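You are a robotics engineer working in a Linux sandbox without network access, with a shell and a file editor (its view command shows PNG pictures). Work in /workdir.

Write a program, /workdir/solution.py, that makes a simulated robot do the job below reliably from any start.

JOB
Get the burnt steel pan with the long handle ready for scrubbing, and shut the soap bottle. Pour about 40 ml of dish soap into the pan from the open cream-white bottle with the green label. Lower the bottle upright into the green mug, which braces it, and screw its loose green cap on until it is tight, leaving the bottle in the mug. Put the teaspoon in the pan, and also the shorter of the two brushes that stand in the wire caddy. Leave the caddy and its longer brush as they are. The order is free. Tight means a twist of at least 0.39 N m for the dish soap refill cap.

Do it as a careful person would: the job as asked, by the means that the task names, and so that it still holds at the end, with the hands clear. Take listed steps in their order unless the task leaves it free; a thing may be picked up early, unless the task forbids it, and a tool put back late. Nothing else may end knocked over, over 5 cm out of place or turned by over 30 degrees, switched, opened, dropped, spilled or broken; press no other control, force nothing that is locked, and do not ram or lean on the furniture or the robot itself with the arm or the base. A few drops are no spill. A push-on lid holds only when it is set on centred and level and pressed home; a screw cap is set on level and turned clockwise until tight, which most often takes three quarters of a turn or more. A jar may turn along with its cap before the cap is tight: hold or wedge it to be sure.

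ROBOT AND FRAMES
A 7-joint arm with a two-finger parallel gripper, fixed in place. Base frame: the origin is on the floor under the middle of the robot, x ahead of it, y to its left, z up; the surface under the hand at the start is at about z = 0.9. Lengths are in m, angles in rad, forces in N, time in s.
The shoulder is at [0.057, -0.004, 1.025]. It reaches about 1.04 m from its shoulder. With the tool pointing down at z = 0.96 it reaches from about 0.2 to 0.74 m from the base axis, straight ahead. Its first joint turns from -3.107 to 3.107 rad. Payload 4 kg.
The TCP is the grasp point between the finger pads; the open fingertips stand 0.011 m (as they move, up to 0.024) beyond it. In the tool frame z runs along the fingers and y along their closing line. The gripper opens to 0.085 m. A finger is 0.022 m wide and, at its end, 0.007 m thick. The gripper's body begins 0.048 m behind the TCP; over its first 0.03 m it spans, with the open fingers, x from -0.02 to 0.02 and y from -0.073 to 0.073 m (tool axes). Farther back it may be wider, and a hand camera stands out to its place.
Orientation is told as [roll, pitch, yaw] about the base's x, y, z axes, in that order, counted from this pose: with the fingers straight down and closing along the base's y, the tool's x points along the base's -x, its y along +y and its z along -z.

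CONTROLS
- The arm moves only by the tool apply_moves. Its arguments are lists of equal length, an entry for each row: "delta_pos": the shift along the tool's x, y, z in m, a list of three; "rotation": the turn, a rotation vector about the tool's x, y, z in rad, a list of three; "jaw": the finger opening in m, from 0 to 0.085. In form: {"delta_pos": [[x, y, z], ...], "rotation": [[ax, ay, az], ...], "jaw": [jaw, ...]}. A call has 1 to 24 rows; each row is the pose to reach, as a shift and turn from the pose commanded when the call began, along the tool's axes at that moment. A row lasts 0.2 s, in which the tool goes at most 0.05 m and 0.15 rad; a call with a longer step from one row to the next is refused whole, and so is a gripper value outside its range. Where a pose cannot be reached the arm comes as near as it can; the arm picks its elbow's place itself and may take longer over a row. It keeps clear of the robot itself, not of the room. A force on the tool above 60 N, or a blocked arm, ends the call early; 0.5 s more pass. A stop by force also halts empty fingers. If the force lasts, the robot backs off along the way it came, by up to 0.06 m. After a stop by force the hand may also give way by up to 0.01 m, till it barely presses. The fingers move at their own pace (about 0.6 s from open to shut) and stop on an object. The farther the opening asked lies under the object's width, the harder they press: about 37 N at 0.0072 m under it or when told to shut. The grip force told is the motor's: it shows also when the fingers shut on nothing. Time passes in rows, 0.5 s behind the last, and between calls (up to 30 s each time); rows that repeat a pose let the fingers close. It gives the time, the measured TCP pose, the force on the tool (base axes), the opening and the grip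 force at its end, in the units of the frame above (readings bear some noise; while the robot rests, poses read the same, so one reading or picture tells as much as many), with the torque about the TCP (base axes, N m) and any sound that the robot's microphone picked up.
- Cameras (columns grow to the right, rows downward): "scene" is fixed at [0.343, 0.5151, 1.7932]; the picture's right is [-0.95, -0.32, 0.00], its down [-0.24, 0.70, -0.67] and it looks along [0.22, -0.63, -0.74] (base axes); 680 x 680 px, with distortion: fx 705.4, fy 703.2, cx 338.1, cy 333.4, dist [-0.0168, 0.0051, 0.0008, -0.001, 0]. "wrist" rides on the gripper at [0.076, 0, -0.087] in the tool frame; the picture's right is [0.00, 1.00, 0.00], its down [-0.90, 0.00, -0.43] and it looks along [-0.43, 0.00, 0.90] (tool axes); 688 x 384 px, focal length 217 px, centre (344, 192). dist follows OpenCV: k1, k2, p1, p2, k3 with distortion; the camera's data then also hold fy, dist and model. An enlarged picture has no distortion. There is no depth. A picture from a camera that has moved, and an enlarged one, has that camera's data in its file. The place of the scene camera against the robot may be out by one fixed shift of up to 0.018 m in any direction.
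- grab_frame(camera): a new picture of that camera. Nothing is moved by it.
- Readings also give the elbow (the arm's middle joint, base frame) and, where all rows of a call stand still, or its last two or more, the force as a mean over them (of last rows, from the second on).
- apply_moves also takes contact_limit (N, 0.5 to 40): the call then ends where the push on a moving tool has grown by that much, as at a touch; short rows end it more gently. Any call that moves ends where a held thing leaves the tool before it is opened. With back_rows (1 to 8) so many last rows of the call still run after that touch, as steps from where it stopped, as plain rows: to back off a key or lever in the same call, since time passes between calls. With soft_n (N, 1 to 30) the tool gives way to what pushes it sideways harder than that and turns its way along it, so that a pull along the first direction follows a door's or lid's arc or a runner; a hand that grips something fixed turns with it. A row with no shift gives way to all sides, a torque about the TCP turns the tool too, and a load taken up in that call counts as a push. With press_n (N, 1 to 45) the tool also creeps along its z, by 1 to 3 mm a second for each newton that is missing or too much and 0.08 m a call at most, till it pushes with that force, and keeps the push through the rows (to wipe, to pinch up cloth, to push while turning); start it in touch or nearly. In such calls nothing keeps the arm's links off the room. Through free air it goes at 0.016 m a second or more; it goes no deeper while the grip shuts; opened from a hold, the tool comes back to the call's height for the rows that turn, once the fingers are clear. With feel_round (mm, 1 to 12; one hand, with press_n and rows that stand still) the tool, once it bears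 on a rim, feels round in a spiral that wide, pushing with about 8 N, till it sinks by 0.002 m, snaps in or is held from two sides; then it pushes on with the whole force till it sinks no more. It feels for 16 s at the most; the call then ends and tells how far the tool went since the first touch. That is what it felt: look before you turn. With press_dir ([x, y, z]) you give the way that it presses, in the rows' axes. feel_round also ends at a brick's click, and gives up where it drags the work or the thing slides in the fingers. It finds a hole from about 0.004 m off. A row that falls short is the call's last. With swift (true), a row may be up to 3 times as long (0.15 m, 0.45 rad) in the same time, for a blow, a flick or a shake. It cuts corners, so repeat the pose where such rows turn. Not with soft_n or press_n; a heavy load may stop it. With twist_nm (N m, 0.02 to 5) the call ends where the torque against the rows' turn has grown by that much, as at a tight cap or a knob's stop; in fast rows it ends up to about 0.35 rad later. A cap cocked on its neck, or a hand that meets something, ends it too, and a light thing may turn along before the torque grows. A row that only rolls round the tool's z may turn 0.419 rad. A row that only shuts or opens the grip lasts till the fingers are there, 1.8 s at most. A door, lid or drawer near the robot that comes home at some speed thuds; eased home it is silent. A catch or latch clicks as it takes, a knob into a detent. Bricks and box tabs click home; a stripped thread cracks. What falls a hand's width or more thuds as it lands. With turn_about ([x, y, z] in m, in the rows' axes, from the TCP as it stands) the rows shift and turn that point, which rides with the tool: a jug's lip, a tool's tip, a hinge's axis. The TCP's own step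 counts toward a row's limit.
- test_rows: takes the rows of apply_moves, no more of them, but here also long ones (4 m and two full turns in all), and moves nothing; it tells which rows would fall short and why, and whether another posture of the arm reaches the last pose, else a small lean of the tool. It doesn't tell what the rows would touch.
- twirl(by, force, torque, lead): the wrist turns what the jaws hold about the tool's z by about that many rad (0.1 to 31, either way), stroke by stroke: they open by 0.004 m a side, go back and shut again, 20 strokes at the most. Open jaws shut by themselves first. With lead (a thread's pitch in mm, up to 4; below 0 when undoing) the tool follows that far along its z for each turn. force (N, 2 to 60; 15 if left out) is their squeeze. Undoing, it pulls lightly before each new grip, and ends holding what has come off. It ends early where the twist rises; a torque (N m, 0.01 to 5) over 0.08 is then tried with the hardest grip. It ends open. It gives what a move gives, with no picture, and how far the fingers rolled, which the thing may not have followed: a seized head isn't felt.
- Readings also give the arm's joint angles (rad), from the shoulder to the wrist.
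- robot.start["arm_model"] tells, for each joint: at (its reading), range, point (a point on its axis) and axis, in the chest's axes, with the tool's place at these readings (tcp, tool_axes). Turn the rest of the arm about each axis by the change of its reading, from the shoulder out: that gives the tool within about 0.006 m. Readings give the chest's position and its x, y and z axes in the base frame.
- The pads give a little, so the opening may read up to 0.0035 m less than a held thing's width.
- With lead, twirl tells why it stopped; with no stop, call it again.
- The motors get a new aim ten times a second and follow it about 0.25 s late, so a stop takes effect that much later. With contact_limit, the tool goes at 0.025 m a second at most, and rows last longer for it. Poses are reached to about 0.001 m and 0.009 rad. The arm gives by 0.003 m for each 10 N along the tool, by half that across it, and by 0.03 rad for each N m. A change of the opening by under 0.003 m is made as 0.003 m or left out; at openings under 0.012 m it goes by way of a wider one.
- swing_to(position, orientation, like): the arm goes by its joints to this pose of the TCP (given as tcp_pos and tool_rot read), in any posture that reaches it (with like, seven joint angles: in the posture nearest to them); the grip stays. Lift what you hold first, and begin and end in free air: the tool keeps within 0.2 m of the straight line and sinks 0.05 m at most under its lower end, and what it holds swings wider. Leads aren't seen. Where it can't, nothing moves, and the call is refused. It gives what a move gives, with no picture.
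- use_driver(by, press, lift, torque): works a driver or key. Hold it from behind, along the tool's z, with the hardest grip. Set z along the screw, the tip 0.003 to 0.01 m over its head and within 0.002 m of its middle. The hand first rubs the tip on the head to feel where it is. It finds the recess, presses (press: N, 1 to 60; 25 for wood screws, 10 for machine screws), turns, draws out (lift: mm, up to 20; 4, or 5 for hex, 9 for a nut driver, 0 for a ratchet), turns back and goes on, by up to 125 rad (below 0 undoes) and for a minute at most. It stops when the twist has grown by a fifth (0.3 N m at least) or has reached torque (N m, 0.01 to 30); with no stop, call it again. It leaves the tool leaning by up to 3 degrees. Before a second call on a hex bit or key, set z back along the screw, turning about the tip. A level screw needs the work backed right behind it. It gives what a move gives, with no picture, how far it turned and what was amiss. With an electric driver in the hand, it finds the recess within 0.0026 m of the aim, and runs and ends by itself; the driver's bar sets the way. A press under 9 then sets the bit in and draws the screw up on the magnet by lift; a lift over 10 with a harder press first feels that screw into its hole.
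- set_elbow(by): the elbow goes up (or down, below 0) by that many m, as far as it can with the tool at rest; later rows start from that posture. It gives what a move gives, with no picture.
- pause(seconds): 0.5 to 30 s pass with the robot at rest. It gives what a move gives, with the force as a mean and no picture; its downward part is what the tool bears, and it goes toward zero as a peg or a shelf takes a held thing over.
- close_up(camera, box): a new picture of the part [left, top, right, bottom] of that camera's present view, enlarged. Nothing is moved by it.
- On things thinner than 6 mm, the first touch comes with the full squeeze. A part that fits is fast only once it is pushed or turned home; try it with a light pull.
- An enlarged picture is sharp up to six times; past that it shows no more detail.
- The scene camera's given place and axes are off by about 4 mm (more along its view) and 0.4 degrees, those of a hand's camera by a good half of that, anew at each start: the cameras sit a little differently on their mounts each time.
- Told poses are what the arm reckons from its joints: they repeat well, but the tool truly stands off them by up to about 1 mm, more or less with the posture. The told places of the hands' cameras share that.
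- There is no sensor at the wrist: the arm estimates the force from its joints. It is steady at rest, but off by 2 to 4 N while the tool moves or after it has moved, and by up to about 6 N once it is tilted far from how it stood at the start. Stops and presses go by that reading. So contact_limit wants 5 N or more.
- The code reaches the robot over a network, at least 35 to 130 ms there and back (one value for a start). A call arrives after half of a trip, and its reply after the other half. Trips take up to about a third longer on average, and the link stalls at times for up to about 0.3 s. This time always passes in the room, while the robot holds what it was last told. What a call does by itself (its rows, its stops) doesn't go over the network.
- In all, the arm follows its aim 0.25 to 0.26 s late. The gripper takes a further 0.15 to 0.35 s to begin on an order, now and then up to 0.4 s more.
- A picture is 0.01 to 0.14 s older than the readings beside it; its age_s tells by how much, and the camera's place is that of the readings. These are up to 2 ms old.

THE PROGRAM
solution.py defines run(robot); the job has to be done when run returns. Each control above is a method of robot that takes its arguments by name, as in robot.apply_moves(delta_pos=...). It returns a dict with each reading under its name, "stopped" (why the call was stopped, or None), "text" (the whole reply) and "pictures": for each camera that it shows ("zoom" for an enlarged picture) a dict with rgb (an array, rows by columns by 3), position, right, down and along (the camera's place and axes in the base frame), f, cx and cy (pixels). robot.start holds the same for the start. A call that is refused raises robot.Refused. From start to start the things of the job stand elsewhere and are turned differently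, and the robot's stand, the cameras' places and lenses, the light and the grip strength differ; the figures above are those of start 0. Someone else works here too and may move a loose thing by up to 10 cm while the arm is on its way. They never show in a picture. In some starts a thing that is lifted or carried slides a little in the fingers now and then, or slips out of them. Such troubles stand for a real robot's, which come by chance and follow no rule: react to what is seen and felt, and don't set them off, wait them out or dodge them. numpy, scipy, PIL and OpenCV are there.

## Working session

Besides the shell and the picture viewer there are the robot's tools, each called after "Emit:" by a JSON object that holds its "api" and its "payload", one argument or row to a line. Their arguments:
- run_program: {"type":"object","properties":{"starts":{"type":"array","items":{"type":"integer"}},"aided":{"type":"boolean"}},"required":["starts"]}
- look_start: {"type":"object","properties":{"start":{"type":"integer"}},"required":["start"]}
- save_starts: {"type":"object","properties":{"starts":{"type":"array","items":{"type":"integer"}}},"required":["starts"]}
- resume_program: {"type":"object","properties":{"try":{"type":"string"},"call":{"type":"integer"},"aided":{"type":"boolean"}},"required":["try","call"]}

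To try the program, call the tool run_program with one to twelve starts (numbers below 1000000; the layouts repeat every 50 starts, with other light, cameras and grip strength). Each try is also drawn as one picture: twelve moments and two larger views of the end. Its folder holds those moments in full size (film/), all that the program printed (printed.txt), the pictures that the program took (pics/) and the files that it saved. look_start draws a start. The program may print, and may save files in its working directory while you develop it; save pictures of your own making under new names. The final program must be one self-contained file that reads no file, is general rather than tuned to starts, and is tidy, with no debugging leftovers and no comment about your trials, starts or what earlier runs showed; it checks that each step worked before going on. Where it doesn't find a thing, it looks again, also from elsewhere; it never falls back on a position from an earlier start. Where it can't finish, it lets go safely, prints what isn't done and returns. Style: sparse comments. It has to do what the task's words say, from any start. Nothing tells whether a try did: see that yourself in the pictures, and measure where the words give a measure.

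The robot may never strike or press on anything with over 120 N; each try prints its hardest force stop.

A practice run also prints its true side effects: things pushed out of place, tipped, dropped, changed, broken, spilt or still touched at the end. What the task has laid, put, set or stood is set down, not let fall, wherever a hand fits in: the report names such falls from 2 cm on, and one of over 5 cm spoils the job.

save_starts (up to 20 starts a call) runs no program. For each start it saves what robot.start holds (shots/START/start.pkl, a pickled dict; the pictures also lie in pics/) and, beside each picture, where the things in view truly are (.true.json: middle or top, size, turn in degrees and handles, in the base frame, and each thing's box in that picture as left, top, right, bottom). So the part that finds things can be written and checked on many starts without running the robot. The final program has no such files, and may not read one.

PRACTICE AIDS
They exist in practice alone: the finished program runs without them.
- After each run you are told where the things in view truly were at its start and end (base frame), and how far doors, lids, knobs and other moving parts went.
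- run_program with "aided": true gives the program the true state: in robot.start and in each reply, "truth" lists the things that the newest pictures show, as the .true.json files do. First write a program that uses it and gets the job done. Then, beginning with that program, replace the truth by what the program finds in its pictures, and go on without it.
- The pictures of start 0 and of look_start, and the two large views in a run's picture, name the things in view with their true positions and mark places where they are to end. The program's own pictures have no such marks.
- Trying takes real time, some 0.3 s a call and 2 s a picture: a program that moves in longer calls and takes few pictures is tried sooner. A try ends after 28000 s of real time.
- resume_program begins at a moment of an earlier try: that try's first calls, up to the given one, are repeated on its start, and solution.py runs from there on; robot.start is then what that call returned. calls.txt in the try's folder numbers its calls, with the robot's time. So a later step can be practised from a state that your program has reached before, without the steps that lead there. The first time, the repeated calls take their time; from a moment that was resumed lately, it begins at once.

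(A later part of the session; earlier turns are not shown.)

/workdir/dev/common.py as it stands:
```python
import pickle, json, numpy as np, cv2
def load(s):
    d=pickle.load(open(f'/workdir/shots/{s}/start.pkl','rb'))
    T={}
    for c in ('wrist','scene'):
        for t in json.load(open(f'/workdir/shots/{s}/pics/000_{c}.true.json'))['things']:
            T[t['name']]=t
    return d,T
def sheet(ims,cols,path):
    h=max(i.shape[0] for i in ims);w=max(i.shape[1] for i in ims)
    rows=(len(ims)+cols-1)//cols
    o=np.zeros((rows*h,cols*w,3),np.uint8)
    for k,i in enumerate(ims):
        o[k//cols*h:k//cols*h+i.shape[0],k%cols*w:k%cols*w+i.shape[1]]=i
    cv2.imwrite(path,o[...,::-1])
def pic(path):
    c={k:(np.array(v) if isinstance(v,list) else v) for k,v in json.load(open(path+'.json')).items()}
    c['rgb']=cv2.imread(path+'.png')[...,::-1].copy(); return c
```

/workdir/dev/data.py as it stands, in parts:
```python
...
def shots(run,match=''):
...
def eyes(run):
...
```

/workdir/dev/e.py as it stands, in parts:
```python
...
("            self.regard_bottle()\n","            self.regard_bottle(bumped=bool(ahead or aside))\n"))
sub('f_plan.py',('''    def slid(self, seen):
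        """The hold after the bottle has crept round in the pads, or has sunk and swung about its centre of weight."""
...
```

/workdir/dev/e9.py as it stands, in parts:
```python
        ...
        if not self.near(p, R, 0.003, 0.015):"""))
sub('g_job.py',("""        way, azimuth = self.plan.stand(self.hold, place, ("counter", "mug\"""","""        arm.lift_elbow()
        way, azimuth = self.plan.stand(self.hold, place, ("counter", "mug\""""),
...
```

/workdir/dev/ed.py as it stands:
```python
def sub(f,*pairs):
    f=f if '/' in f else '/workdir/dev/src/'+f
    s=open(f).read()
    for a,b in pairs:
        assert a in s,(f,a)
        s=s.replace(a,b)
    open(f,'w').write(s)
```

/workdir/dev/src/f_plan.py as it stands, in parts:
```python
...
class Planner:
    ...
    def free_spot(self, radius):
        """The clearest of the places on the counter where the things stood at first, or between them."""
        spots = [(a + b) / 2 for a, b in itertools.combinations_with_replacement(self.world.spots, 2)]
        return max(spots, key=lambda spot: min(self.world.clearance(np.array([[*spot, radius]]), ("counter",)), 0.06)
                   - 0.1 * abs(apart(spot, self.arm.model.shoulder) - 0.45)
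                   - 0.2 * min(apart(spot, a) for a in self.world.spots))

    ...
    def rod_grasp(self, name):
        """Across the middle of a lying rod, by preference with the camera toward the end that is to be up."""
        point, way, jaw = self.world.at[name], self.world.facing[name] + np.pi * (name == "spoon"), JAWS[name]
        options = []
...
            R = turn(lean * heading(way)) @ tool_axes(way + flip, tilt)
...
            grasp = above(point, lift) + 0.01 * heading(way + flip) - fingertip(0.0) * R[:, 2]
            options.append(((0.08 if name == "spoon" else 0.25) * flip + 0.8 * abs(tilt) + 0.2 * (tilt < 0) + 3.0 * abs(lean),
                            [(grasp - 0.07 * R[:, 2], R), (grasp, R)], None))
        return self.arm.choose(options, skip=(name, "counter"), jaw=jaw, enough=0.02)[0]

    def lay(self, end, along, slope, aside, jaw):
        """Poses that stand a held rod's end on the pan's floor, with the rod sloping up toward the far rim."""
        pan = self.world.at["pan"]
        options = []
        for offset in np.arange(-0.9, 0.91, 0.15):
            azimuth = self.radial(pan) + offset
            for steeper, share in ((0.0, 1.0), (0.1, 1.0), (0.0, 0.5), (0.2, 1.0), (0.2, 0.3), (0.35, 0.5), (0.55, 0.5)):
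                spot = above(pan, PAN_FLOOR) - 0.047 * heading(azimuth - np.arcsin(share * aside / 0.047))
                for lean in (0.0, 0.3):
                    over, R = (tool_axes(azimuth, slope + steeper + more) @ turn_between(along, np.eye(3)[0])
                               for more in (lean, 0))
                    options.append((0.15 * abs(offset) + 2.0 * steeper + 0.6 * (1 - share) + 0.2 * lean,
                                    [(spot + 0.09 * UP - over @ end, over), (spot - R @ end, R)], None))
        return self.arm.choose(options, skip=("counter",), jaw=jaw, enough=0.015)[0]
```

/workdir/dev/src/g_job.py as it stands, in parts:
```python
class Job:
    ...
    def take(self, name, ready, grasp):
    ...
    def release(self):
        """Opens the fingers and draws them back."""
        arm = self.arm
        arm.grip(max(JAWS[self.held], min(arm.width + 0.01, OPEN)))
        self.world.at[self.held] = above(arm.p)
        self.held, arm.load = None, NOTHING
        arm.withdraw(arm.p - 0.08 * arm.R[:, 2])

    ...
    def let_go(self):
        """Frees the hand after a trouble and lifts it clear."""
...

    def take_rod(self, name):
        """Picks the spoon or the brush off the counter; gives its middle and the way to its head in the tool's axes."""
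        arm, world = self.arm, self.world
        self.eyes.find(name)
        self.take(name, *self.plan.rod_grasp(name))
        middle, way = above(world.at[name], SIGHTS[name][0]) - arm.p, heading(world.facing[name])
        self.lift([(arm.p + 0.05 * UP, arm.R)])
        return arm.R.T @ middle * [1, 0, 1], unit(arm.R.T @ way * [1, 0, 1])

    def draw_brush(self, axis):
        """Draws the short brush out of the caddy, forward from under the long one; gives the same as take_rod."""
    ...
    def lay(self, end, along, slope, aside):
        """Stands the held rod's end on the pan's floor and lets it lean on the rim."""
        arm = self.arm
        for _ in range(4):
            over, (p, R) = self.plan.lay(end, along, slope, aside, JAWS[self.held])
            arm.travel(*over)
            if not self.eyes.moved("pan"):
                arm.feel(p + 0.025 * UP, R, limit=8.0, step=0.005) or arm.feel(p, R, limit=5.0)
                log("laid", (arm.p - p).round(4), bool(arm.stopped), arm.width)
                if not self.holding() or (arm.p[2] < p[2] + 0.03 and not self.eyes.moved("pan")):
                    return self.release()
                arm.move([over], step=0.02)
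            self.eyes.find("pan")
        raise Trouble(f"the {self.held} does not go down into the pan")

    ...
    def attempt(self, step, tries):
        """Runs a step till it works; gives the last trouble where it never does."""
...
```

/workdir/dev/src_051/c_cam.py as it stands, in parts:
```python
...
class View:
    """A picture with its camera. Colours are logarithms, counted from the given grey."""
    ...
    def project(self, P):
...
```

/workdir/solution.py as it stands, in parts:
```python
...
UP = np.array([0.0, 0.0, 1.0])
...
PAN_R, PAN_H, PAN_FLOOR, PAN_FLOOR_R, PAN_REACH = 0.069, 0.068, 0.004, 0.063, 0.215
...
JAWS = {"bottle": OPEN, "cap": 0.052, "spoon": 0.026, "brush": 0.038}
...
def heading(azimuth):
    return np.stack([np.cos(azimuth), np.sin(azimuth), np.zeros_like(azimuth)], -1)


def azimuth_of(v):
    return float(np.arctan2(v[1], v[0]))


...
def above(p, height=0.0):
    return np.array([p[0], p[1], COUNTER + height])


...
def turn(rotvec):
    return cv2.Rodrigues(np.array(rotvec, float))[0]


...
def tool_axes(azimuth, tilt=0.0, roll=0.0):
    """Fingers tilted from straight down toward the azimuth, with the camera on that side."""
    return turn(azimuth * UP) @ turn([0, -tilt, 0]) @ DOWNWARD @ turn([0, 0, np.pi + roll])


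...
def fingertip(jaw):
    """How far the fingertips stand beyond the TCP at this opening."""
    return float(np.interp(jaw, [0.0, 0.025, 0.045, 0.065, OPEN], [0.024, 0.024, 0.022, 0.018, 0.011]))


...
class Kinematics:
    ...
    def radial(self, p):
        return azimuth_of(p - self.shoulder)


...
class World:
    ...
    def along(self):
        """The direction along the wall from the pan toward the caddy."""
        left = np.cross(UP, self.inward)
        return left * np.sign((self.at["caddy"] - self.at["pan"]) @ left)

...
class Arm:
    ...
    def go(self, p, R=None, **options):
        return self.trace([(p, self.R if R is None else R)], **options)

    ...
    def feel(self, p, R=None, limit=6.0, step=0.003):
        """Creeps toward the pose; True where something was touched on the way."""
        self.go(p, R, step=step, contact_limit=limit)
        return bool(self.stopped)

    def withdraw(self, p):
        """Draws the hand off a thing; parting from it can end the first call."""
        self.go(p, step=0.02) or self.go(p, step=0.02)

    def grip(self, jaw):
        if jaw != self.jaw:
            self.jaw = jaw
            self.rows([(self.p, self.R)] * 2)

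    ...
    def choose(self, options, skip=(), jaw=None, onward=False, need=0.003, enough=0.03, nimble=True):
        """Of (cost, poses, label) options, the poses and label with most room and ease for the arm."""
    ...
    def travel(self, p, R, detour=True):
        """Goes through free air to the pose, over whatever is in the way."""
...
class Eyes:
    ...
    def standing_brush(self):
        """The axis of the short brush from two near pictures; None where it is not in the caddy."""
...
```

Emit:
{"api": "run_program", "payload": {
  "starts": [591,581,585,603],
  "aided": true
}}

```text
start 591: the program ran to its end; ended at 618 s after 363 calls; force stops 0; side effects: coconut fibre pot brush was let fall 3 cm into its place; picture: runs/052_start591/film.png
truly, at the start (base frame, m): dish soap refill bottle middle [0.661, -0.024, 0.995], turned -62.0 degrees; burnt milk pan middle [0.874, -0.236, 0.949], turned -72.0 degrees; used mug middle [0.414, -0.368, 0.947], turned -77.0 degrees; used teaspoon middle [0.636, -0.169, 0.907], turned 46.0 degrees; coconut fibre pot brush middle [0.813, 0.235, 1.004], turned 130.0 degrees; dish soap refill cap middle [0.53, -0.05, 0.909], turned -90.0 degrees
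truly, at the end (base frame, m): dish soap refill bottle middle [0.41, -0.35, 1.002], turned -153.0 degrees; burnt milk pan middle [0.874, -0.236, 0.949], turned -71.0 degrees; used mug middle [0.413, -0.367, 0.947], turned -82.0 degrees; used teaspoon middle [0.684, -0.189, 0.907], turned 87.0 degrees; coconut fibre pot brush middle [0.865, -0.166, 0.957], turned 110.0 degrees; soap pump middle [0.841, 0.126, 1.051], slid to -0.0 (shut 0.0, open 0.011); pump collar middle [0.848, 0.126, 0.985], turned -91.0 degrees; soap dispenser middle [0.848, 0.126, 0.98], turned -91.0 degrees; wire hanging clip middle [0.797, 0.167, 0.935], turned -90.0 degrees; clip jaw middle [0.773, 0.166, 0.924], turned to -0.0 degrees (shut -20.0, open 24.0); greasy dinner plate middle [0.625, -0.42, 0.912], turned -90.0 degrees; dish soap refill cap middle [0.41, -0.35, 1.092], turned -107.0 degrees; wire sink caddy middle [0.855, 0.184, 0.958], turned -90.0 degrees; wooden dish brush middle [0.86, 0.24, 1.03], turned 146.0 degrees; striped knitted scrubber middle [0.779, 0.17, 0.86], its own corners [[0.776, 0.213, 0.813], [0.777, 0.137, 0.805], [0.785, 0.126, 0.906], [0.778, 0.201, 0.915]], 15% lying open; used teacup middle [0.85, -0.515, 0.931], turned -60.0 degrees
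truly, parts that move: tap spout turns from 0 (shut) to 55 (open) degrees: 0 at the start, 0 to 0 on the way, 0 at the end; cutlery unit drawer slides from 0 (shut) to 565 (open) mm: 0 at the start, 0 to 0 on the way, 0 at the end; soap pump slides from 0 (shut) to 11 (open) mm: -0 at the start, -0 to -0 on the way, -0 at the end; clip jaw turns from -20 (shut) to 24 (open) degrees: -0 at the start, -0 to -0 on the way, -0 at the end; tap lever turns from 0 (shut) to 18 (open) degrees: 0 at the start, 0 to 0 on the way, 0 at the end; tap heat hub turns from 0 (shut) to 70 (open) degrees: -0 at the start, -0 to -0 on the way, -0 at the end
The soap step was broken off: the bottle was not where the hand went for it.
standing 305.9 0.0
dose -1 105 3.7 34 305.9 276.7 True
dose -1 59 4.5 10 276.7 267.8 True
dose -1 36 4.7 3 269.1 262.1 True
hollow 0.25 None
cap on [-0.5 -0.5 -9.6] [-0.7  0.  27.7]
twists 0.17 0 0.0
twists 0.19 6 0.54
The spoon step was broken off: the fingers did not close on the spoon.
The spoon step was broken off: the fingers did not close on the spoon.
The spoon step was broken off: the fingers did not close on the spoon.
The spoon step was broken off: the fingers did not close on the spoon.
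The spoon step was broken off: the fingers did not close on the spoon.
The spoon step was broken off: the spoon was not where the hand went for it.
Not done: putting the teaspoon in the pan (the spoon was not where the hand went for it).
Soap poured: 42 ml. Twist on the cap: 0.54 N m.

start 581: the program ran to its end; ended at 580 s after 342 calls; force stops 0; side effects: none; picture: runs/052_start581/film.png
truly, at the start (base frame, m): dish soap refill bottle middle [0.618, -0.038, 0.995], turned 65.0 degrees; burnt milk pan middle [0.763, -0.075, 0.949], turned 90.0 degrees; used mug middle [0.36, -0.362, 0.947], turned -80.0 degrees; used teaspoon middle [0.484, -0.175, 0.907], turned 61.0 degrees; coconut fibre pot brush middle [0.762, 0.235, 1.004], turned 130.0 degrees; dish soap refill cap middle [0.48, -0.05, 0.909], turned -90.0 degrees
truly, at the end (base frame, m): dish soap refill bottle middle [0.356, -0.344, 1.002], turned -37.0 degrees; burnt milk pan middle [0.763, -0.075, 0.949], turned 90.0 degrees; used mug middle [0.358, -0.363, 0.947], turned -84.0 degrees; used teaspoon middle [0.518, -0.184, 0.907], turned 92.0 degrees; coconut fibre pot brush middle [0.773, -0.145, 0.957], turned 119.0 degrees; soap pump middle [0.791, 0.127, 1.051], slid to -0.0 (shut 0.0, open 0.011); pump collar middle [0.798, 0.126, 0.985], turned -91.0 degrees; soap dispenser middle [0.798, 0.126, 0.98], turned -91.0 degrees; wire hanging clip middle [0.747, 0.167, 0.935], turned -90.0 degrees; clip jaw middle [0.722, 0.166, 0.924], turned to -0.0 degrees (shut -20.0, open 24.0); greasy dinner plate middle [0.575, -0.42, 0.912], turned -90.0 degrees; wire sink caddy middle [0.805, 0.184, 0.958], turned -90.0 degrees; wooden dish brush middle [0.81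, 0.24, 1.03], turned 145.0 degrees; dish soap refill cap middle [0.356, -0.344, 1.092], turned -107.0 degrees; striped knitted scrubber middle [0.729, 0.17, 0.86], its own corners [[0.726, 0.213, 0.813], [0.727, 0.138, 0.805], [0.735, 0.127, 0.906], [0.728, 0.201, 0.915]], 14% lying open; used teacup middle [0.8, -0.515, 0.931], turned -60.0 degrees
truly, parts that move: tap spout turns from 0 (shut) to 55 (open) degrees: 0 at the start, 0 to 0 on the way, 0 at the end; soap pump slides from 0 (shut) to 11 (open) mm: -0 at the start, -0 to -0 on the way, -0 at the end; cutlery unit drawer slides from 0 (shut) to 565 (open) mm: 0 at the start, 0 to 0 on the way, 0 at the end; clip jaw turns from -20 (shut) to 24 (open) degrees: -0 at the start, -0 to -0 on the way, -0 at the end; tap lever turns from 0 (shut) to 18 (open) degrees: 0 at the start, 0 to 0 on the way, 0 at the end; tap heat hub turns from 0 (shut) to 70 (open) degrees: -0 at the start, -0 to -0 on the way, -0 at the end
standing 296.4 0.0
dose -1 105 3.7 34 297.0 262.7 True
dose -1 46 4.7 6 262.1 256.4 True
hollow 0.25 None
cap on [ 0.1  1.  -9.8] [ 0.8  0.  26.6]
twists -0.01 0 0.0
twists -0.02 6 0.54
The spoon step was broken off: the fingers did not close on the spoon.
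The spoon step was broken off: the fingers did not close on the spoon.
The spoon step was broken off: the fingers did not close on the spoon.
The spoon step was broken off: the spoon was not where the hand went for it.
The spoon step was broken off: the fingers did not close on the spoon.
The spoon step was broken off: the spoon was not where the hand went for it.
Not done: putting the teaspoon in the pan (the spoon was not where the hand went for it).
Soap poured: 37 ml. Twist on the cap: 0.54 N m.

start 585: the program ran to its end; ended at 621 s after 351 calls; force stops 0; side effects: used teaspoon was let fall 4 cm into its place; picture: runs/052_start585/film.png
truly, at the start (base frame, m): dish soap refill bottle middle [0.354, -0.56, 0.995], turned -60.0 degrees; burnt milk pan middle [0.443, -0.705, 0.949], turned -136.0 degrees; used mug middle [0.009, -0.439, 0.947], turned -25.0 degrees; used teaspoon middle [0.243, -0.629, 0.907], turned 60.0 degrees; coconut fibre pot brush middle [0.67, -0.479, 1.004], turned 85.0 degrees; dish soap refill cap middle [0.269, -0.481, 0.909], turned -135.0 degrees
truly, at the end (base frame, m): dish soap refill bottle middle [-0.007, -0.432, 1.002], turned -165.0 degrees; burnt milk pan middle [0.443, -0.705, 0.949], turned -136.0 degrees; used mug middle [0.008, -0.441, 0.947], turned -30.0 degrees; used teaspoon middle [0.351, -0.619, 0.908], turned 121.0 degrees; coconut fibre pot brush middle [0.512, -0.66, 0.959], turned 79.0 degrees; soap pump middle [0.614, -0.576, 1.051], slid to -0.0 (shut 0.0, open 0.011); pump collar middle [0.619, -0.581, 0.985], turned -136.0 degrees; soap dispenser middle [0.618, -0.581, 0.98], turned -136.0 degrees; wooden dish brush middle [0.708, -0.509, 1.03], turned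 100.0 degrees; wire hanging clip middle [0.611, -0.516, 0.935], turned -135.0 degrees; clip jaw middle [0.593, -0.499, 0.924], turned to -0.0 degrees (shut -20.0, open 24.0); wire sink caddy middle [0.664, -0.545, 0.958], turned -135.0 degrees; striped knitted scrubber middle [0.6, -0.501, 0.86], its own corners [[0.629, -0.469, 0.813], [0.576, -0.523, 0.805], [0.574, -0.536, 0.906], [0.621, -0.478, 0.915]], 14% lying open; tap lever middle [0.751, -0.426, 1.033], turned to 0.0 degrees (shut 0.0, open 18.0); wooden chopping board middle [0.807, -0.51, 1.093], turned -135.0 degrees; tap heat hub middle [0.76, -0.4, 0.997], turned to -0.0 degrees (shut 0.0, open 70.0)
truly, parts that move: tap spout turns from 0 (shut) to 55 (open) degrees: 0 at the start, 0 to 0 on the way, 0 at the end; soap pump slides from 0 (shut) to 11 (open) mm: -0 at the start, -0 to -0 on the way, -0 at the end; clip jaw turns from -20 (shut) to 24 (open) degrees: -0 at the start, -0 to -0 on the way, -0 at the end; tap lever turns from 0 (shut) to 18 (open) degrees: 0 at the start, 0 to 0 on the way, 0 at the end; tap heat hub turns from 0 (shut) to 70 (open) degrees: -0 at the start, -0 to -0 on the way, -0 at the end
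standing 297.0 0.0
dose -1 101 4.1 34 298.3 264.0 True
dose -1 48 4.5 6 264.6 260.2 True
dose -1 35 4.5 2 260.8 256.4 True
hollow 0.25 None
cap on [ 0.3  1.1 -9.7] [ 0.3 -0.  26.6]
twists -0.16 0 0.0
twists -0.09 6 0.44
The spoon step was broken off: the fingers did not close on the spoon.
The spoon step was broken off: the fingers did not close on the spoon.
The spoon step was broken off: the fingers did not close on the spoon.
The spoon step was broken off: the fingers did not close on the spoon.
The spoon step was broken off: the spoon did not come up with the hand.
JUMP 289 let_go/release/grip spoon [0.286, -0.633, 0.958] [0.351, -0.619, 0.908] 176
The spoon step was broken off: the fingers did not close on the spoon.
Not done: putting the teaspoon in the pan (the fingers did not close on the spoon).
Soap poured: 40 ml. Twist on the cap: 0.44 N m.

start 603: the program ran to its end; ended at 602 s after 339 calls; force stops 0; side effects: none; picture: runs/052_start603/film.png
truly, at the start (base frame, m): dish soap refill bottle middle [0.63, -0.063, 0.995], turned -49.0 degrees; burnt milk pan middle [0.842, -0.135, 0.949], turned -80.0 degrees; used mug middle [0.263, -0.233, 0.947], turned 74.0 degrees; used teaspoon middle [0.479, -0.106, 0.907], turned -175.0 degrees; coconut fibre pot brush middle [0.763, 0.235, 1.004], turned 130.0 degrees; dish soap refill cap middle [0.48, -0.05, 0.909], turned -90.0 degrees; greasy dinner plate middle [0.575, -0.42, 0.912], turned -90.0 degrees
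truly, at the end (base frame, m): dish soap refill bottle middle [0.257, -0.249, 1.002], turned -149.0 degrees; burnt milk pan middle [0.842, -0.135, 0.949], turned -80.0 degrees; used mug middle [0.264, -0.232, 0.947], turned 69.0 degrees; used teaspoon middle [0.462, -0.071, 0.907], turned -136.0 degrees; coconut fibre pot brush middle [0.838, -0.046, 0.958], turned 166.0 degrees; soap pump middle [0.791, 0.128, 1.051], slid to -0.0 (shut 0.0, open 0.011); pump collar middle [0.798, 0.127, 0.985], turned -91.0 degrees; soap dispenser middle [0.798, 0.127, 0.98], turned -91.0 degrees; wooden dish brush middle [0.81, 0.241, 1.03], turned 145.0 degrees; wire hanging clip middle [0.747, 0.168, 0.935], turned -90.0 degrees; wire sink caddy middle [0.805, 0.185, 0.958], turned -90.0 degrees; clip jaw middle [0.722, 0.167, 0.924], turned to -0.0 degrees (shut -20.0, open 24.0); wooden chopping board middle [0.881, 0.31, 1.093], turned -90.0 degrees; striped knitted scrubber middle [0.729, 0.17, 0.86], its own corners [[0.726, 0.213, 0.813], [0.728, 0.138, 0.805], [0.735, 0.127, 0.906], [0.727, 0.202, 0.914]], 13% lying open; tap lever middle [0.782, 0.33, 1.033], turned to 0.0 degrees (shut 0.0, open 18.0); tap heat hub middle [0.77, 0.355, 0.997], turned to -0.0 degrees (shut 0.0, open 70.0)
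truly, parts that move: tap spout turns from 0 (shut) to 55 (open) degrees: 0 at the start, 0 to 0 on the way, 0 at the end; soap pump slides from 0 (shut) to 11 (open) mm: -0 at the start, -0 to -0 on the way, -0 at the end; cutlery unit drawer slides from 0 (shut) to 565 (open) mm: 0 at the start, 0 to 0 on the way, 0 at the end; clip jaw turns from -20 (shut) to 24 (open) degrees: -0 at the start, -0 to -0 on the way, -0 at the end; tap lever turns from 0 (shut) to 18 (open) degrees: 0 at the start, 0 to 0 on the way, 0 at the end; tap heat hub turns from 0 (shut) to 70 (open) degrees: -0 at the start, -0 to -0 on the way, -0 at the end
standing 297.7 0.0
dose 1 100 4.3 34 295.8 265.9 True
dose 1 64 3.3 10 266.5 254.5 True
hollow 0.24 None
cap on [ 0.3  0.  -9.7] [ 0.7 -0.  26.8]
twists 0.04 0 0.0
twists 0.02 6 0.48
The spoon step was broken off: the fingers did not close on the spoon.
The spoon step was broken off: the fingers did not close on the spoon.
The spoon step was broken off: the fingers did not close on the spoon.
The spoon step was broken off: the fingers did not close on the spoon.
The spoon step was broken off: the fingers did not close on the spoon.
The spoon step was broken off: the fingers did not close on the spoon.
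Not done: putting the teaspoon in the pan (the fingers did not close on the spoon).
Soap poured: 39 ml. Twist on the cap: 0.48 N m.
```

```bash
cd /workdir/runs; ls -d 0[3-5]*_start* | wc -l; for d in 0[3-5]*_start*; do if grep -q "left the tool" $d/printed.txt 2>/dev/null; then echo $d $(grep "left the tool" $d/printed.txt | grep -o "soap\|cap\|spoon\|brush" | tr '\n' ' ') "|" $(grep -i "not done" $d/printed.txt | cut -c1-110 | head -2); fi; done; echo; grep -il "not done" 0[3-5]*/printed.txt | tr '\n' ' '; grep -n "brush/lay\|laid" 052_start591/log.txt | cut -c1-200 | tail -9
```

```text
135
030_start9 spoon spoon |
032_start113 soap |
037_start325 spoon spoon |
037_start330 cap | Not done: screwing the cap on (the cap was not found).
037_start336 spoon spoon |
040_start444 cap cap spoon spoon |
040_start449 cap cap |
051_start585 spoon | Not done: putting the teaspoon in the pan (there is no room for the hand).

032_start111/printed.txt 037_start330/printed.txt 042_start560/printed.txt 048_start591/printed.txt 049_start591/printed.txt 051_start585/printed.txt 052_start581/printed.txt 052_start585/printed.txt 052_start591/printed.txt 052_start603/printed.txt 527:340 600.7 set_elbow brush/lay/travel/lift_elbow p[0.8468, -0.1494, 1.1415] w0.0164 F[1.7, 0.7, 0.0]  out of reach, approached as far as the arm can: row 1 brush[0.849, -0.144, 1.136] y111 t33
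528:341 602.6 apply_moves brush/lay/travel/move p[0.8466, -0.1513, 1.0737] w0.0164 F[1.4, 2.5, -1.9]   brush[0.848, -0.146, 1.068] y111 t33
529:342 0.0 grab_frame brush/lay/moved:pan/frame pNone w0.0000 FNone   
531:343 606.6 apply_moves brush/lay/feel/go p[0.8669, -0.1547, 1.0002] w0.0164 F[2.9, 1.0, 1.4]   brush[0.869, -0.15, 0.994] y105 t50
532:344 607.8 apply_moves brush/lay/feel/go p[0.8677, -0.1555, 0.9962] w0.0164 F[1.7, 0.8, 0.2] stopped in row 3: the force on the tool changed by as much as was aske  brush[0.869, -0.15, 0.99] y105 t
533:  laid [-0.     -0.0001  0.023 ] True 0.0164
534:345 0.0 grab_frame brush/lay/moved:pan/frame pNone w0.0000 FNone   
536:346 609.5 apply_moves brush/lay/release/grip p[0.8677, -0.1553, 0.9963] w0.0380 F[1.6, 0.8, 0.8]   pan[0.874, -0.236, 0.949] y-71 t0 brush[0.865, -0.166, 0.957] y110 t63
537:347 611.7 apply_moves brush/lay/release/withdraw/go p[0.8288, -0.1478, 1.0672] w0.0380 F[0.7, 0.7, -0.8]   
```

```bash
cd /workdir/runs; for d in 045* 047* 051* 052* 040_start441; do echo $d $(grep -A3 -B1 "  laid" $d/log.txt | grep -o "laid \[.*\] [TF]\|brush\[[^]]*\] y[-0-9]* t[0-9]*" | sed 's/laid \[.* \([-0-9.e]*\) *\]/L \1/; s/brush\[.*, \(.*\)\] y[-0-9]*/\1/' | tr '\n' ' '); done; python3 - <<'E'
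import sys;sys.path.insert(0,'/workdir/dev')
from data import *
S=list(shots('052_start591','brush/lay/moved'));s=S[-1];v=View(s.pic);u=v.project(s.p).astype(int);print(u)
im=(255*(s.pic['rgb']/255.)**0.6).astype(np.uint8)[max(u[1]-70,0):u[1]+70,max(u[0]-70,0):u[0]+70]
cv2.imwrite('/workdir/view/a.png',cv2.resize(im,None,fx=5,fy=5,interpolation=cv2.INTER_CUBIC)[...,::-1]);print(s.at,s.p,s.R)
E
```

```text
045_start560 L 0.0015 F 0.965 t54 L 0.0007 F 0.957 t64
045_start567 L 0.0025 T 0.967 t53 L T 0.957 t64
045_start571 L 0.0019 F 0.97 t52 L F 0.957 t64
045_start572 L 0.0022 F 0.972 t48 L 0.0103 T 0.958 t63
045_start573 L 0.0003 F 0.97 t49 L 0.0015 F 0.959 t61
045_start574 L 0.0023 F 0.971 t48 L 0.0019 F 0.957 t64
045_start575 L 0.0012 F 0.97 t49 L 0.0031 F 0.961 t60
045_start576 L 0.0014 F 0.97 t49 L 0.0022 F 0.957 t64
045_start577 L 0.0018 F 0.97 t49 L 0.0017 F 0.957 t64
045_start578 L 0.0008 F 0.971 t49 L 0.0023 F 0.957 t64
047_start580 L F 0.971 t48 L 0.0013 F 0.957 t64
047_start581 L 0.0013 F 0.97 t50 L 0.0017 F 0.959 t61
047_start583 L 0.0021 T 0.973 t49 L 0.0053 T 0.96 t64
047_start585 L 0.0025 F 0.971 t49 L 0.0031 F 0.971 t50 0.959 t63
047_start586 L 0.0025 F 0.971 t49 L 0.0008 F 0.97 t49 0.957 t64
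047_start589 L 0.0019 F 0.972 t47 L 0.0036 F 0.959 t62
047_start590 L 0.0031 T 0.97 t50 L -0.0002 F 0.962 t58
051_start582 L 0.0022 F 0.97 t49 L 0.0026 F 0.958 t63
051_start585 0.973 t47 L 0.0122 T 0.959 t63
051_start587 L 0.0036 F 0.975 t45 L 0.0046 T 0.963 t57
051_start591 L 0.0025 F 0.984 t24 L 0.0222 T 0.963 t56
051_start593 L F 0.97 t49 L 0.0018 F 0.961 t60
051_start594 L 0.0035 F 0.972 t49 L 0.0018 T 0.963 t57
052_start581 0.97 t50 L 0.0022 F 0.957 t64
052_start585 0.973 t47 L 0.0067 T 0.959 t63
052_start591 0.99 t50 L T 0.957 t63
052_start603 0.97 t50 L 0.0014 F 0.958 t63
040_start441 L 0.0024 F 0.97 t50 L F 0.958 t63
[550 310]
{'bottle': array([ 0.41 , -0.35 ,  0.907]), 'mug': array([ 0.41035571, -0.34818491,  0.9       ]), 'pan': array([ 0.85082373, -0.16467076,  0.9       ]), 'spoon': array([ 0.684, -0.189,  0.9  ]), 'cap': array([ 0.41, -0.35,  0.9 ]), 'caddy': array([ 0.87552737, -0.15966403,  0.9       ])} [ 0.8677 -0.1555  0.9962] [[ 0.8545424  -0.19885819  0.47980487]
 [-0.17731404 -0.9799968  -0.09036596]
 [ 0.48817725 -0.00785459 -0.87270916]]
```

View /workdir/view/a.png

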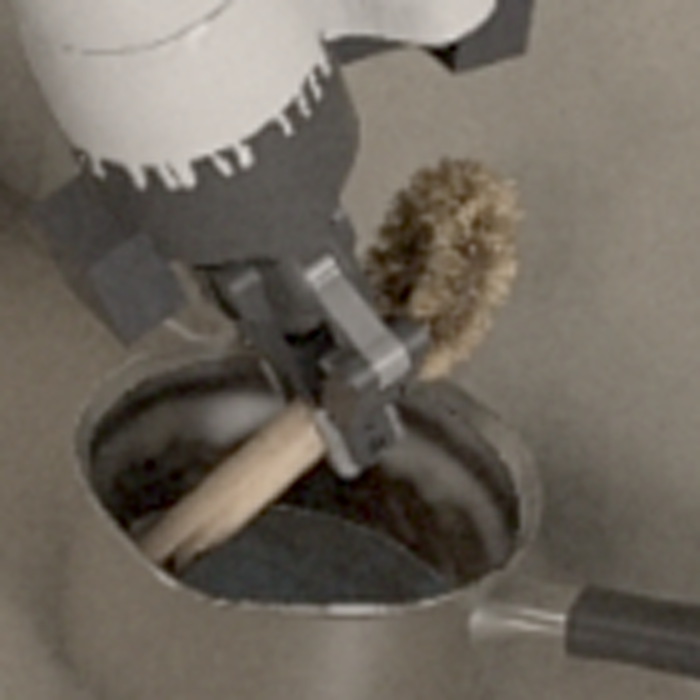

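```bash
cd /workdir/runs; grep "draw_brush\|brush/lay/travel\|  stem" 052_start591/log.txt 052_start581/log.txt | cut -c1-230; grep correction 052_start591/log.txt;  grep -B12 "TROUBLE soap" 052_start591/log.txt | cut -c1-200
```

```text
052_start591/log.txt:  stem 0.85
052_start591/log.txt:  stem 0.91
052_start591/log.txt:332 580.5 apply_moves brush/draw_brush/grip p[0.7372, 0.2296, 0.9973] w0.0384 F[1.9, 3.4, 0.0]   
052_start591/log.txt:333 581.5 apply_moves brush/draw_brush/move p[0.753, 0.2288, 1.0076] w0.0384 F[0.3, 3.6, -1.9]   
052_start591/log.txt:334 584.6 apply_moves brush/draw_brush/feel/go p[0.8146, 0.2279, 1.0082] w0.0384 F[1.1, 3.7, -1.6]   
052_start591/log.txt:335 586.0 apply_moves brush/draw_brush/grip p[0.8134, 0.2283, 1.0083] w0.0244 F[0.8, 5.0, -0.3]   
052_start591/log.txt:336 587.4 apply_moves brush/draw_brush/clasp:brush/grip p[0.8134, 0.2283, 1.0082] w0.0164 F[1.0, 4.3, 0.1]   brush[0.813, 0.234, 1.004] y128 t4
052_start591/log.txt:337 592.1 apply_moves brush/draw_brush/lift p[0.7856, 0.2345, 1.0916] w0.0164 F[1.1, 3.9, -2.4]   brush[0.785, 0.241, 1.088] y127 t6 wire[0.855, 0.184, 0.958] y-90 t1
052_start591/log.txt:338 594.0 apply_moves brush/draw_brush/move p[0.6857, 0.2352, 1.1121] w0.0164 F[1.7, 4.2, -2.0]   brush[0.685, 0.241, 1.109] y127 t6
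052_start591/log.txt:339 599.1 apply_moves brush/lay/travel/move p[0.8471, -0.1499, 1.1413] w0.0164 F[0.5, 3.2, -1.8]   brush[0.849, -0.145, 1.136] y111 t33
052_start591/log.txt:340 600.7 set_elbow brush/lay/travel/lift_elbow p[0.8468, -0.1494, 1.1415] w0.0164 F[1.7, 0.7, 0.0]  out of reach, approached as far as the arm can: row 1 brush[0.849, -0.144, 1.136] y111 t33
052_start591/log.txt:341 602.6 apply_moves brush/lay/travel/move p[0.8466, -0.1513, 1.0737] w0.0164 F[1.4, 2.5, -1.9]   brush[0.848, -0.146, 1.068] y111 t33
052_start581/log.txt:  stem 0.03
052_start581/log.txt:  stem 0.84
052_start581/log.txt:  stem 0.88
052_start581/log.txt:316 545.7 apply_moves brush/draw_brush/grip p[0.6847, 0.2293, 0.9978] w0.0385 F[1.1, -0.6, 0.8]   
052_start581/log.txt:317 546.5 apply_moves brush/draw_brush/move p[0.6957, 0.229, 1.0029] w0.0385 F[0.2, -1.9, 1.1]   
052_start581/log.txt:318 549.5 apply_moves brush/draw_brush/feel/go p[0.7552, 0.2283, 1.0038] w0.0385 F[0.8, -0.7, -0.5]   
052_start581/log.txt:319 550.9 apply_moves brush/draw_brush/grip p[0.7551, 0.2285, 1.0038] w0.0245 F[0.8, -0.8, -0.6]   
052_start581/log.txt:320 552.4 apply_moves brush/draw_brush/clasp:brush/grip p[0.7551, 0.2284, 1.0038] w0.0168 F[0.9, -0.9, -0.7]   brush[0.763, 0.235, 1.004] y128 t4
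052_start581/log.txt:321 557.0 apply_moves brush/draw_brush/lift p[0.7268, 0.2359, 1.0874] w0.0164 F[0.9, -0.9, -0.5]   brush[0.734, 0.242, 1.088] y128 t6 long[0.81, 0.24, 1.03] y145 t6
052_start581/log.txt:322 558.8 apply_moves brush/draw_brush/move p[0.6278, 0.2367, 1.1077] w0.0164 F[0.2, 0.2, 0.4]   brush[0.635, 0.243, 1.108] y128 t6
052_start581/log.txt:323 563.5 apply_moves brush/lay/travel/move p[0.7649, -0.1421, 1.0639] w0.0164 F[0.7, 0.1, 1.3]   brush[0.771, -0.137, 1.058] y104 t50
052_start581/log.txt:324 565.3 set_elbow brush/lay/travel/lift_elbow p[0.7649, -0.1422, 1.0638] w0.0164 F[0.7, -0.9, 0.3]  out of reach, approached as far as the arm can: row 1 
  correction [-0.9  1.4 -0.5  0.7  0.5 -2.8] [-0.   0.7 -0.6 -0.8  0.6  0.1 -0.5  0.7 -0.2  0.2  0.2 -0.9]
  correction [-0.5  1.5  1.9 -1.6  2.  -2.1] [-1.   0.4  0.4 -2.2  0.7  1.7 -0.2  0.8  0.6 -0.5  0.7 -0.7  6.6 -0.5]
45 0.0 grab_frame soap/find:mug/confirm:mug/frame pNone w0.0000 FNone   
46 90.3 apply_moves soap/take_bottle/find:bottle/confirm:bottle/hover:bottle/travel/move p[0.6271, -0.0186, 1.1433] w0.0853 F[1.4, 0.7, -0.1]   
47 0.0 close_up soap/take_bottle/find:bottle/confirm:bottle/check:bottle/glance:bottle/close_up pNone w0.0000 FNone   
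  score 0.5
  measure bottle (array([ 0.6615883 , -0.02355642,  0.9       ]), None)
48 93.8 apply_moves soap/take_bottle/travel/move p[0.6036, -0.0786, 1.1403] w0.0853 F[2.5, 2.5, 0.3]   
49 95.5 set_elbow soap/take_bottle/travel/lift_elbow p[0.6042, -0.0785, 1.1401] w0.0853 F[3.4, 2.2, -0.3]  out of reach, approached as far as the arm can: row 1 
50 96.9 apply_moves soap/take_bottle/travel/move p[0.6037, -0.079, 1.0375] w0.0853 F[3.7, -0.3, 1.8]   
51 0.0 close_up soap/take_bottle/close_in:bottle/check:bottle/glance:bottle/close_up pNone w0.0000 FNone   
  score 0.37
  measure bottle None
52 97.8 apply_moves soap/take_bottle/go p[0.6034, -0.0791, 1.0388] w0.0853 F[2.8, 1.1, 1.3]   
  TROUBLE soap the bottle was not where the hand went for it 
```

```bash
cd /workdir/dev; python3 - <<'E'
from ed import *
sub('f_plan.py',('''        for flip, tilt, lean in itertools.product((0.0, np.pi), (0.0, 0.2, -0.2, 0.4), (0.0, 0.2, -0.2, 0.35, -0.35)):
            R = turn(lean * heading(way)) @ tool_axes(way + flip, tilt)
            lift = self.arm.sag + 0.0015 + 0.011 * abs(np.sin(tilt)) + (0.007 + jaw / 2) * abs(np.sin(lean))
''','''        for flip, tilt in itertools.product((0.0, np.pi), (0.0, 0.2, -0.2, 0.4)):
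            R = tool_axes(way + flip, tilt)
            lift = self.arm.sag + 0.0015 + 0.011 * abs(np.sin(tilt))
'''),(''' + 0.2 * (tilt < 0) + 3.0 * abs(lean),''',''' + 0.2 * (tilt < 0),'''),
('''    def lay(self, end,''','''    def drag(self, name):
        """Poses in which the shut fingertips come down on a lying rod and draw it toward the open."""
        point = self.world.at[name]
        toward = azimuth_of(self.free_spot(0.04) - point)
        options = []
        for veer, offset, tilt in itertools.product((0, 0.7, -0.7, 1.4, -1.4), np.arange(-1.5, 1.51, 0.3), (0, 0.3, -0.3, 0.6)):
            R = tool_axes(self.radial(point) + offset, tilt)
            start = point - fingertip(0.0) * R[:, 2]
            poses = [(start - 0.08 * R[:, 2], R), (start, R), (start + 0.045 * heading(toward + veer), R)]
            options.append((0.3 * abs(veer) + 0.5 * abs(tilt), poses, None))
        return self.arm.choose(options, skip=(name, "counter"), jaw=0.0, enough=0.012)[0]

    def lay(self, end,'''))
sub('g_job.py',('''        self.take(name, *self.plan.rod_grasp(name))
''','''        try:
            grasp = self.plan.rod_grasp(name)
        except Trouble:
            self.drag(name)
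            raise
        self.take(name, *grasp)
'''),('''    def take_rod(self, name):''','''    def drag(self, name):
        """Draws a rod out from where the fingers cannot get round it."""
        arm = self.arm
        over, start, end = self.plan.drag(name)
        arm.grip(0.0)
        arm.travel(*over)
        arm.feel(*start)
        arm.go(arm.p + end[0] - start[0], step=0.004, press_n=8)
        self.world.at[name] = self.world.at[name] + (arm.p - start[0]) * [1, 1, 0]
        arm.withdraw(arm.p - 0.08 * arm.R[:, 2])

    def take_rod(self, name):'''),('or arm.feel(p, R, limit=5.0)','or arm.feel(p, R, limit=7.0)'))
E
cat > xdrag.py <<'E'


def run0(robot):
    job=Job(robot);arm,W=job.arm,job.world
    job.attempt(job.eyes.survey,3)
    def beside(name,gap):
        opts=[]
        for az in np.arange(0,6.28,0.3):
          for side in (-1,1):
            spot=W.at['pan']+(PAN_R+0.07)*heading(az)
            if (spot-W.at['pan'])@W.inward>-0.05 or (spot-W.at['caddy'])@W.along()>-0.27: continue
            R=tool_axes(az+side*1.57,0.0);p=above(spot,0.027 if name=='spoon' else 0.03)
            opts.append((0.3*(spot-W.at['caddy'])@W.along(),[(p+0.06*UP,R),(p,R)],az))
        (over,(p,R)),az=arm.choose(opts,skip=('counter',),jaw=JAWS[name],enough=0.01)
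        arm.travel(*over);arm.feel(p,R,limit=7.0,step=0.005);job.release()
        R=tool_axes(az+np.pi,0.3);tip=W.at['pan']+(PAN_R+0.11)*heading(az)+0.005*UP-0.021*R[:,2]
        arm.grip(0.045);arm.travel(tip+0.06*UP,R);arm.go(tip,R);arm.feel(tip-(0.11-0.016-gap)*heading(az),R,limit=8.0,step=0.005);arm.go(arm.p+0.01*heading(az));arm.go(arm.p+0.1*UP)
        W.at[name]=W.at['pan']+(PAN_R+gap)*heading(az)
    def s1():
        job.take_rod('spoon');beside('spoon',0.02)
    def b1():
        job.draw_brush(job.eyes.standing_brush());beside('brush',0.025)
    job.attempt(s1,1);job.attempt(job.spoon,6);job.attempt(b1,1);job.attempt(job.brush,6);job.let_go()
E
cat src/[a-g]_*.py rec.py xdrag.py > ../solution.py; (python3 fake.py 'range(50)' x > fake50.txt 2>&1 &)
```

```text
(no output)
```

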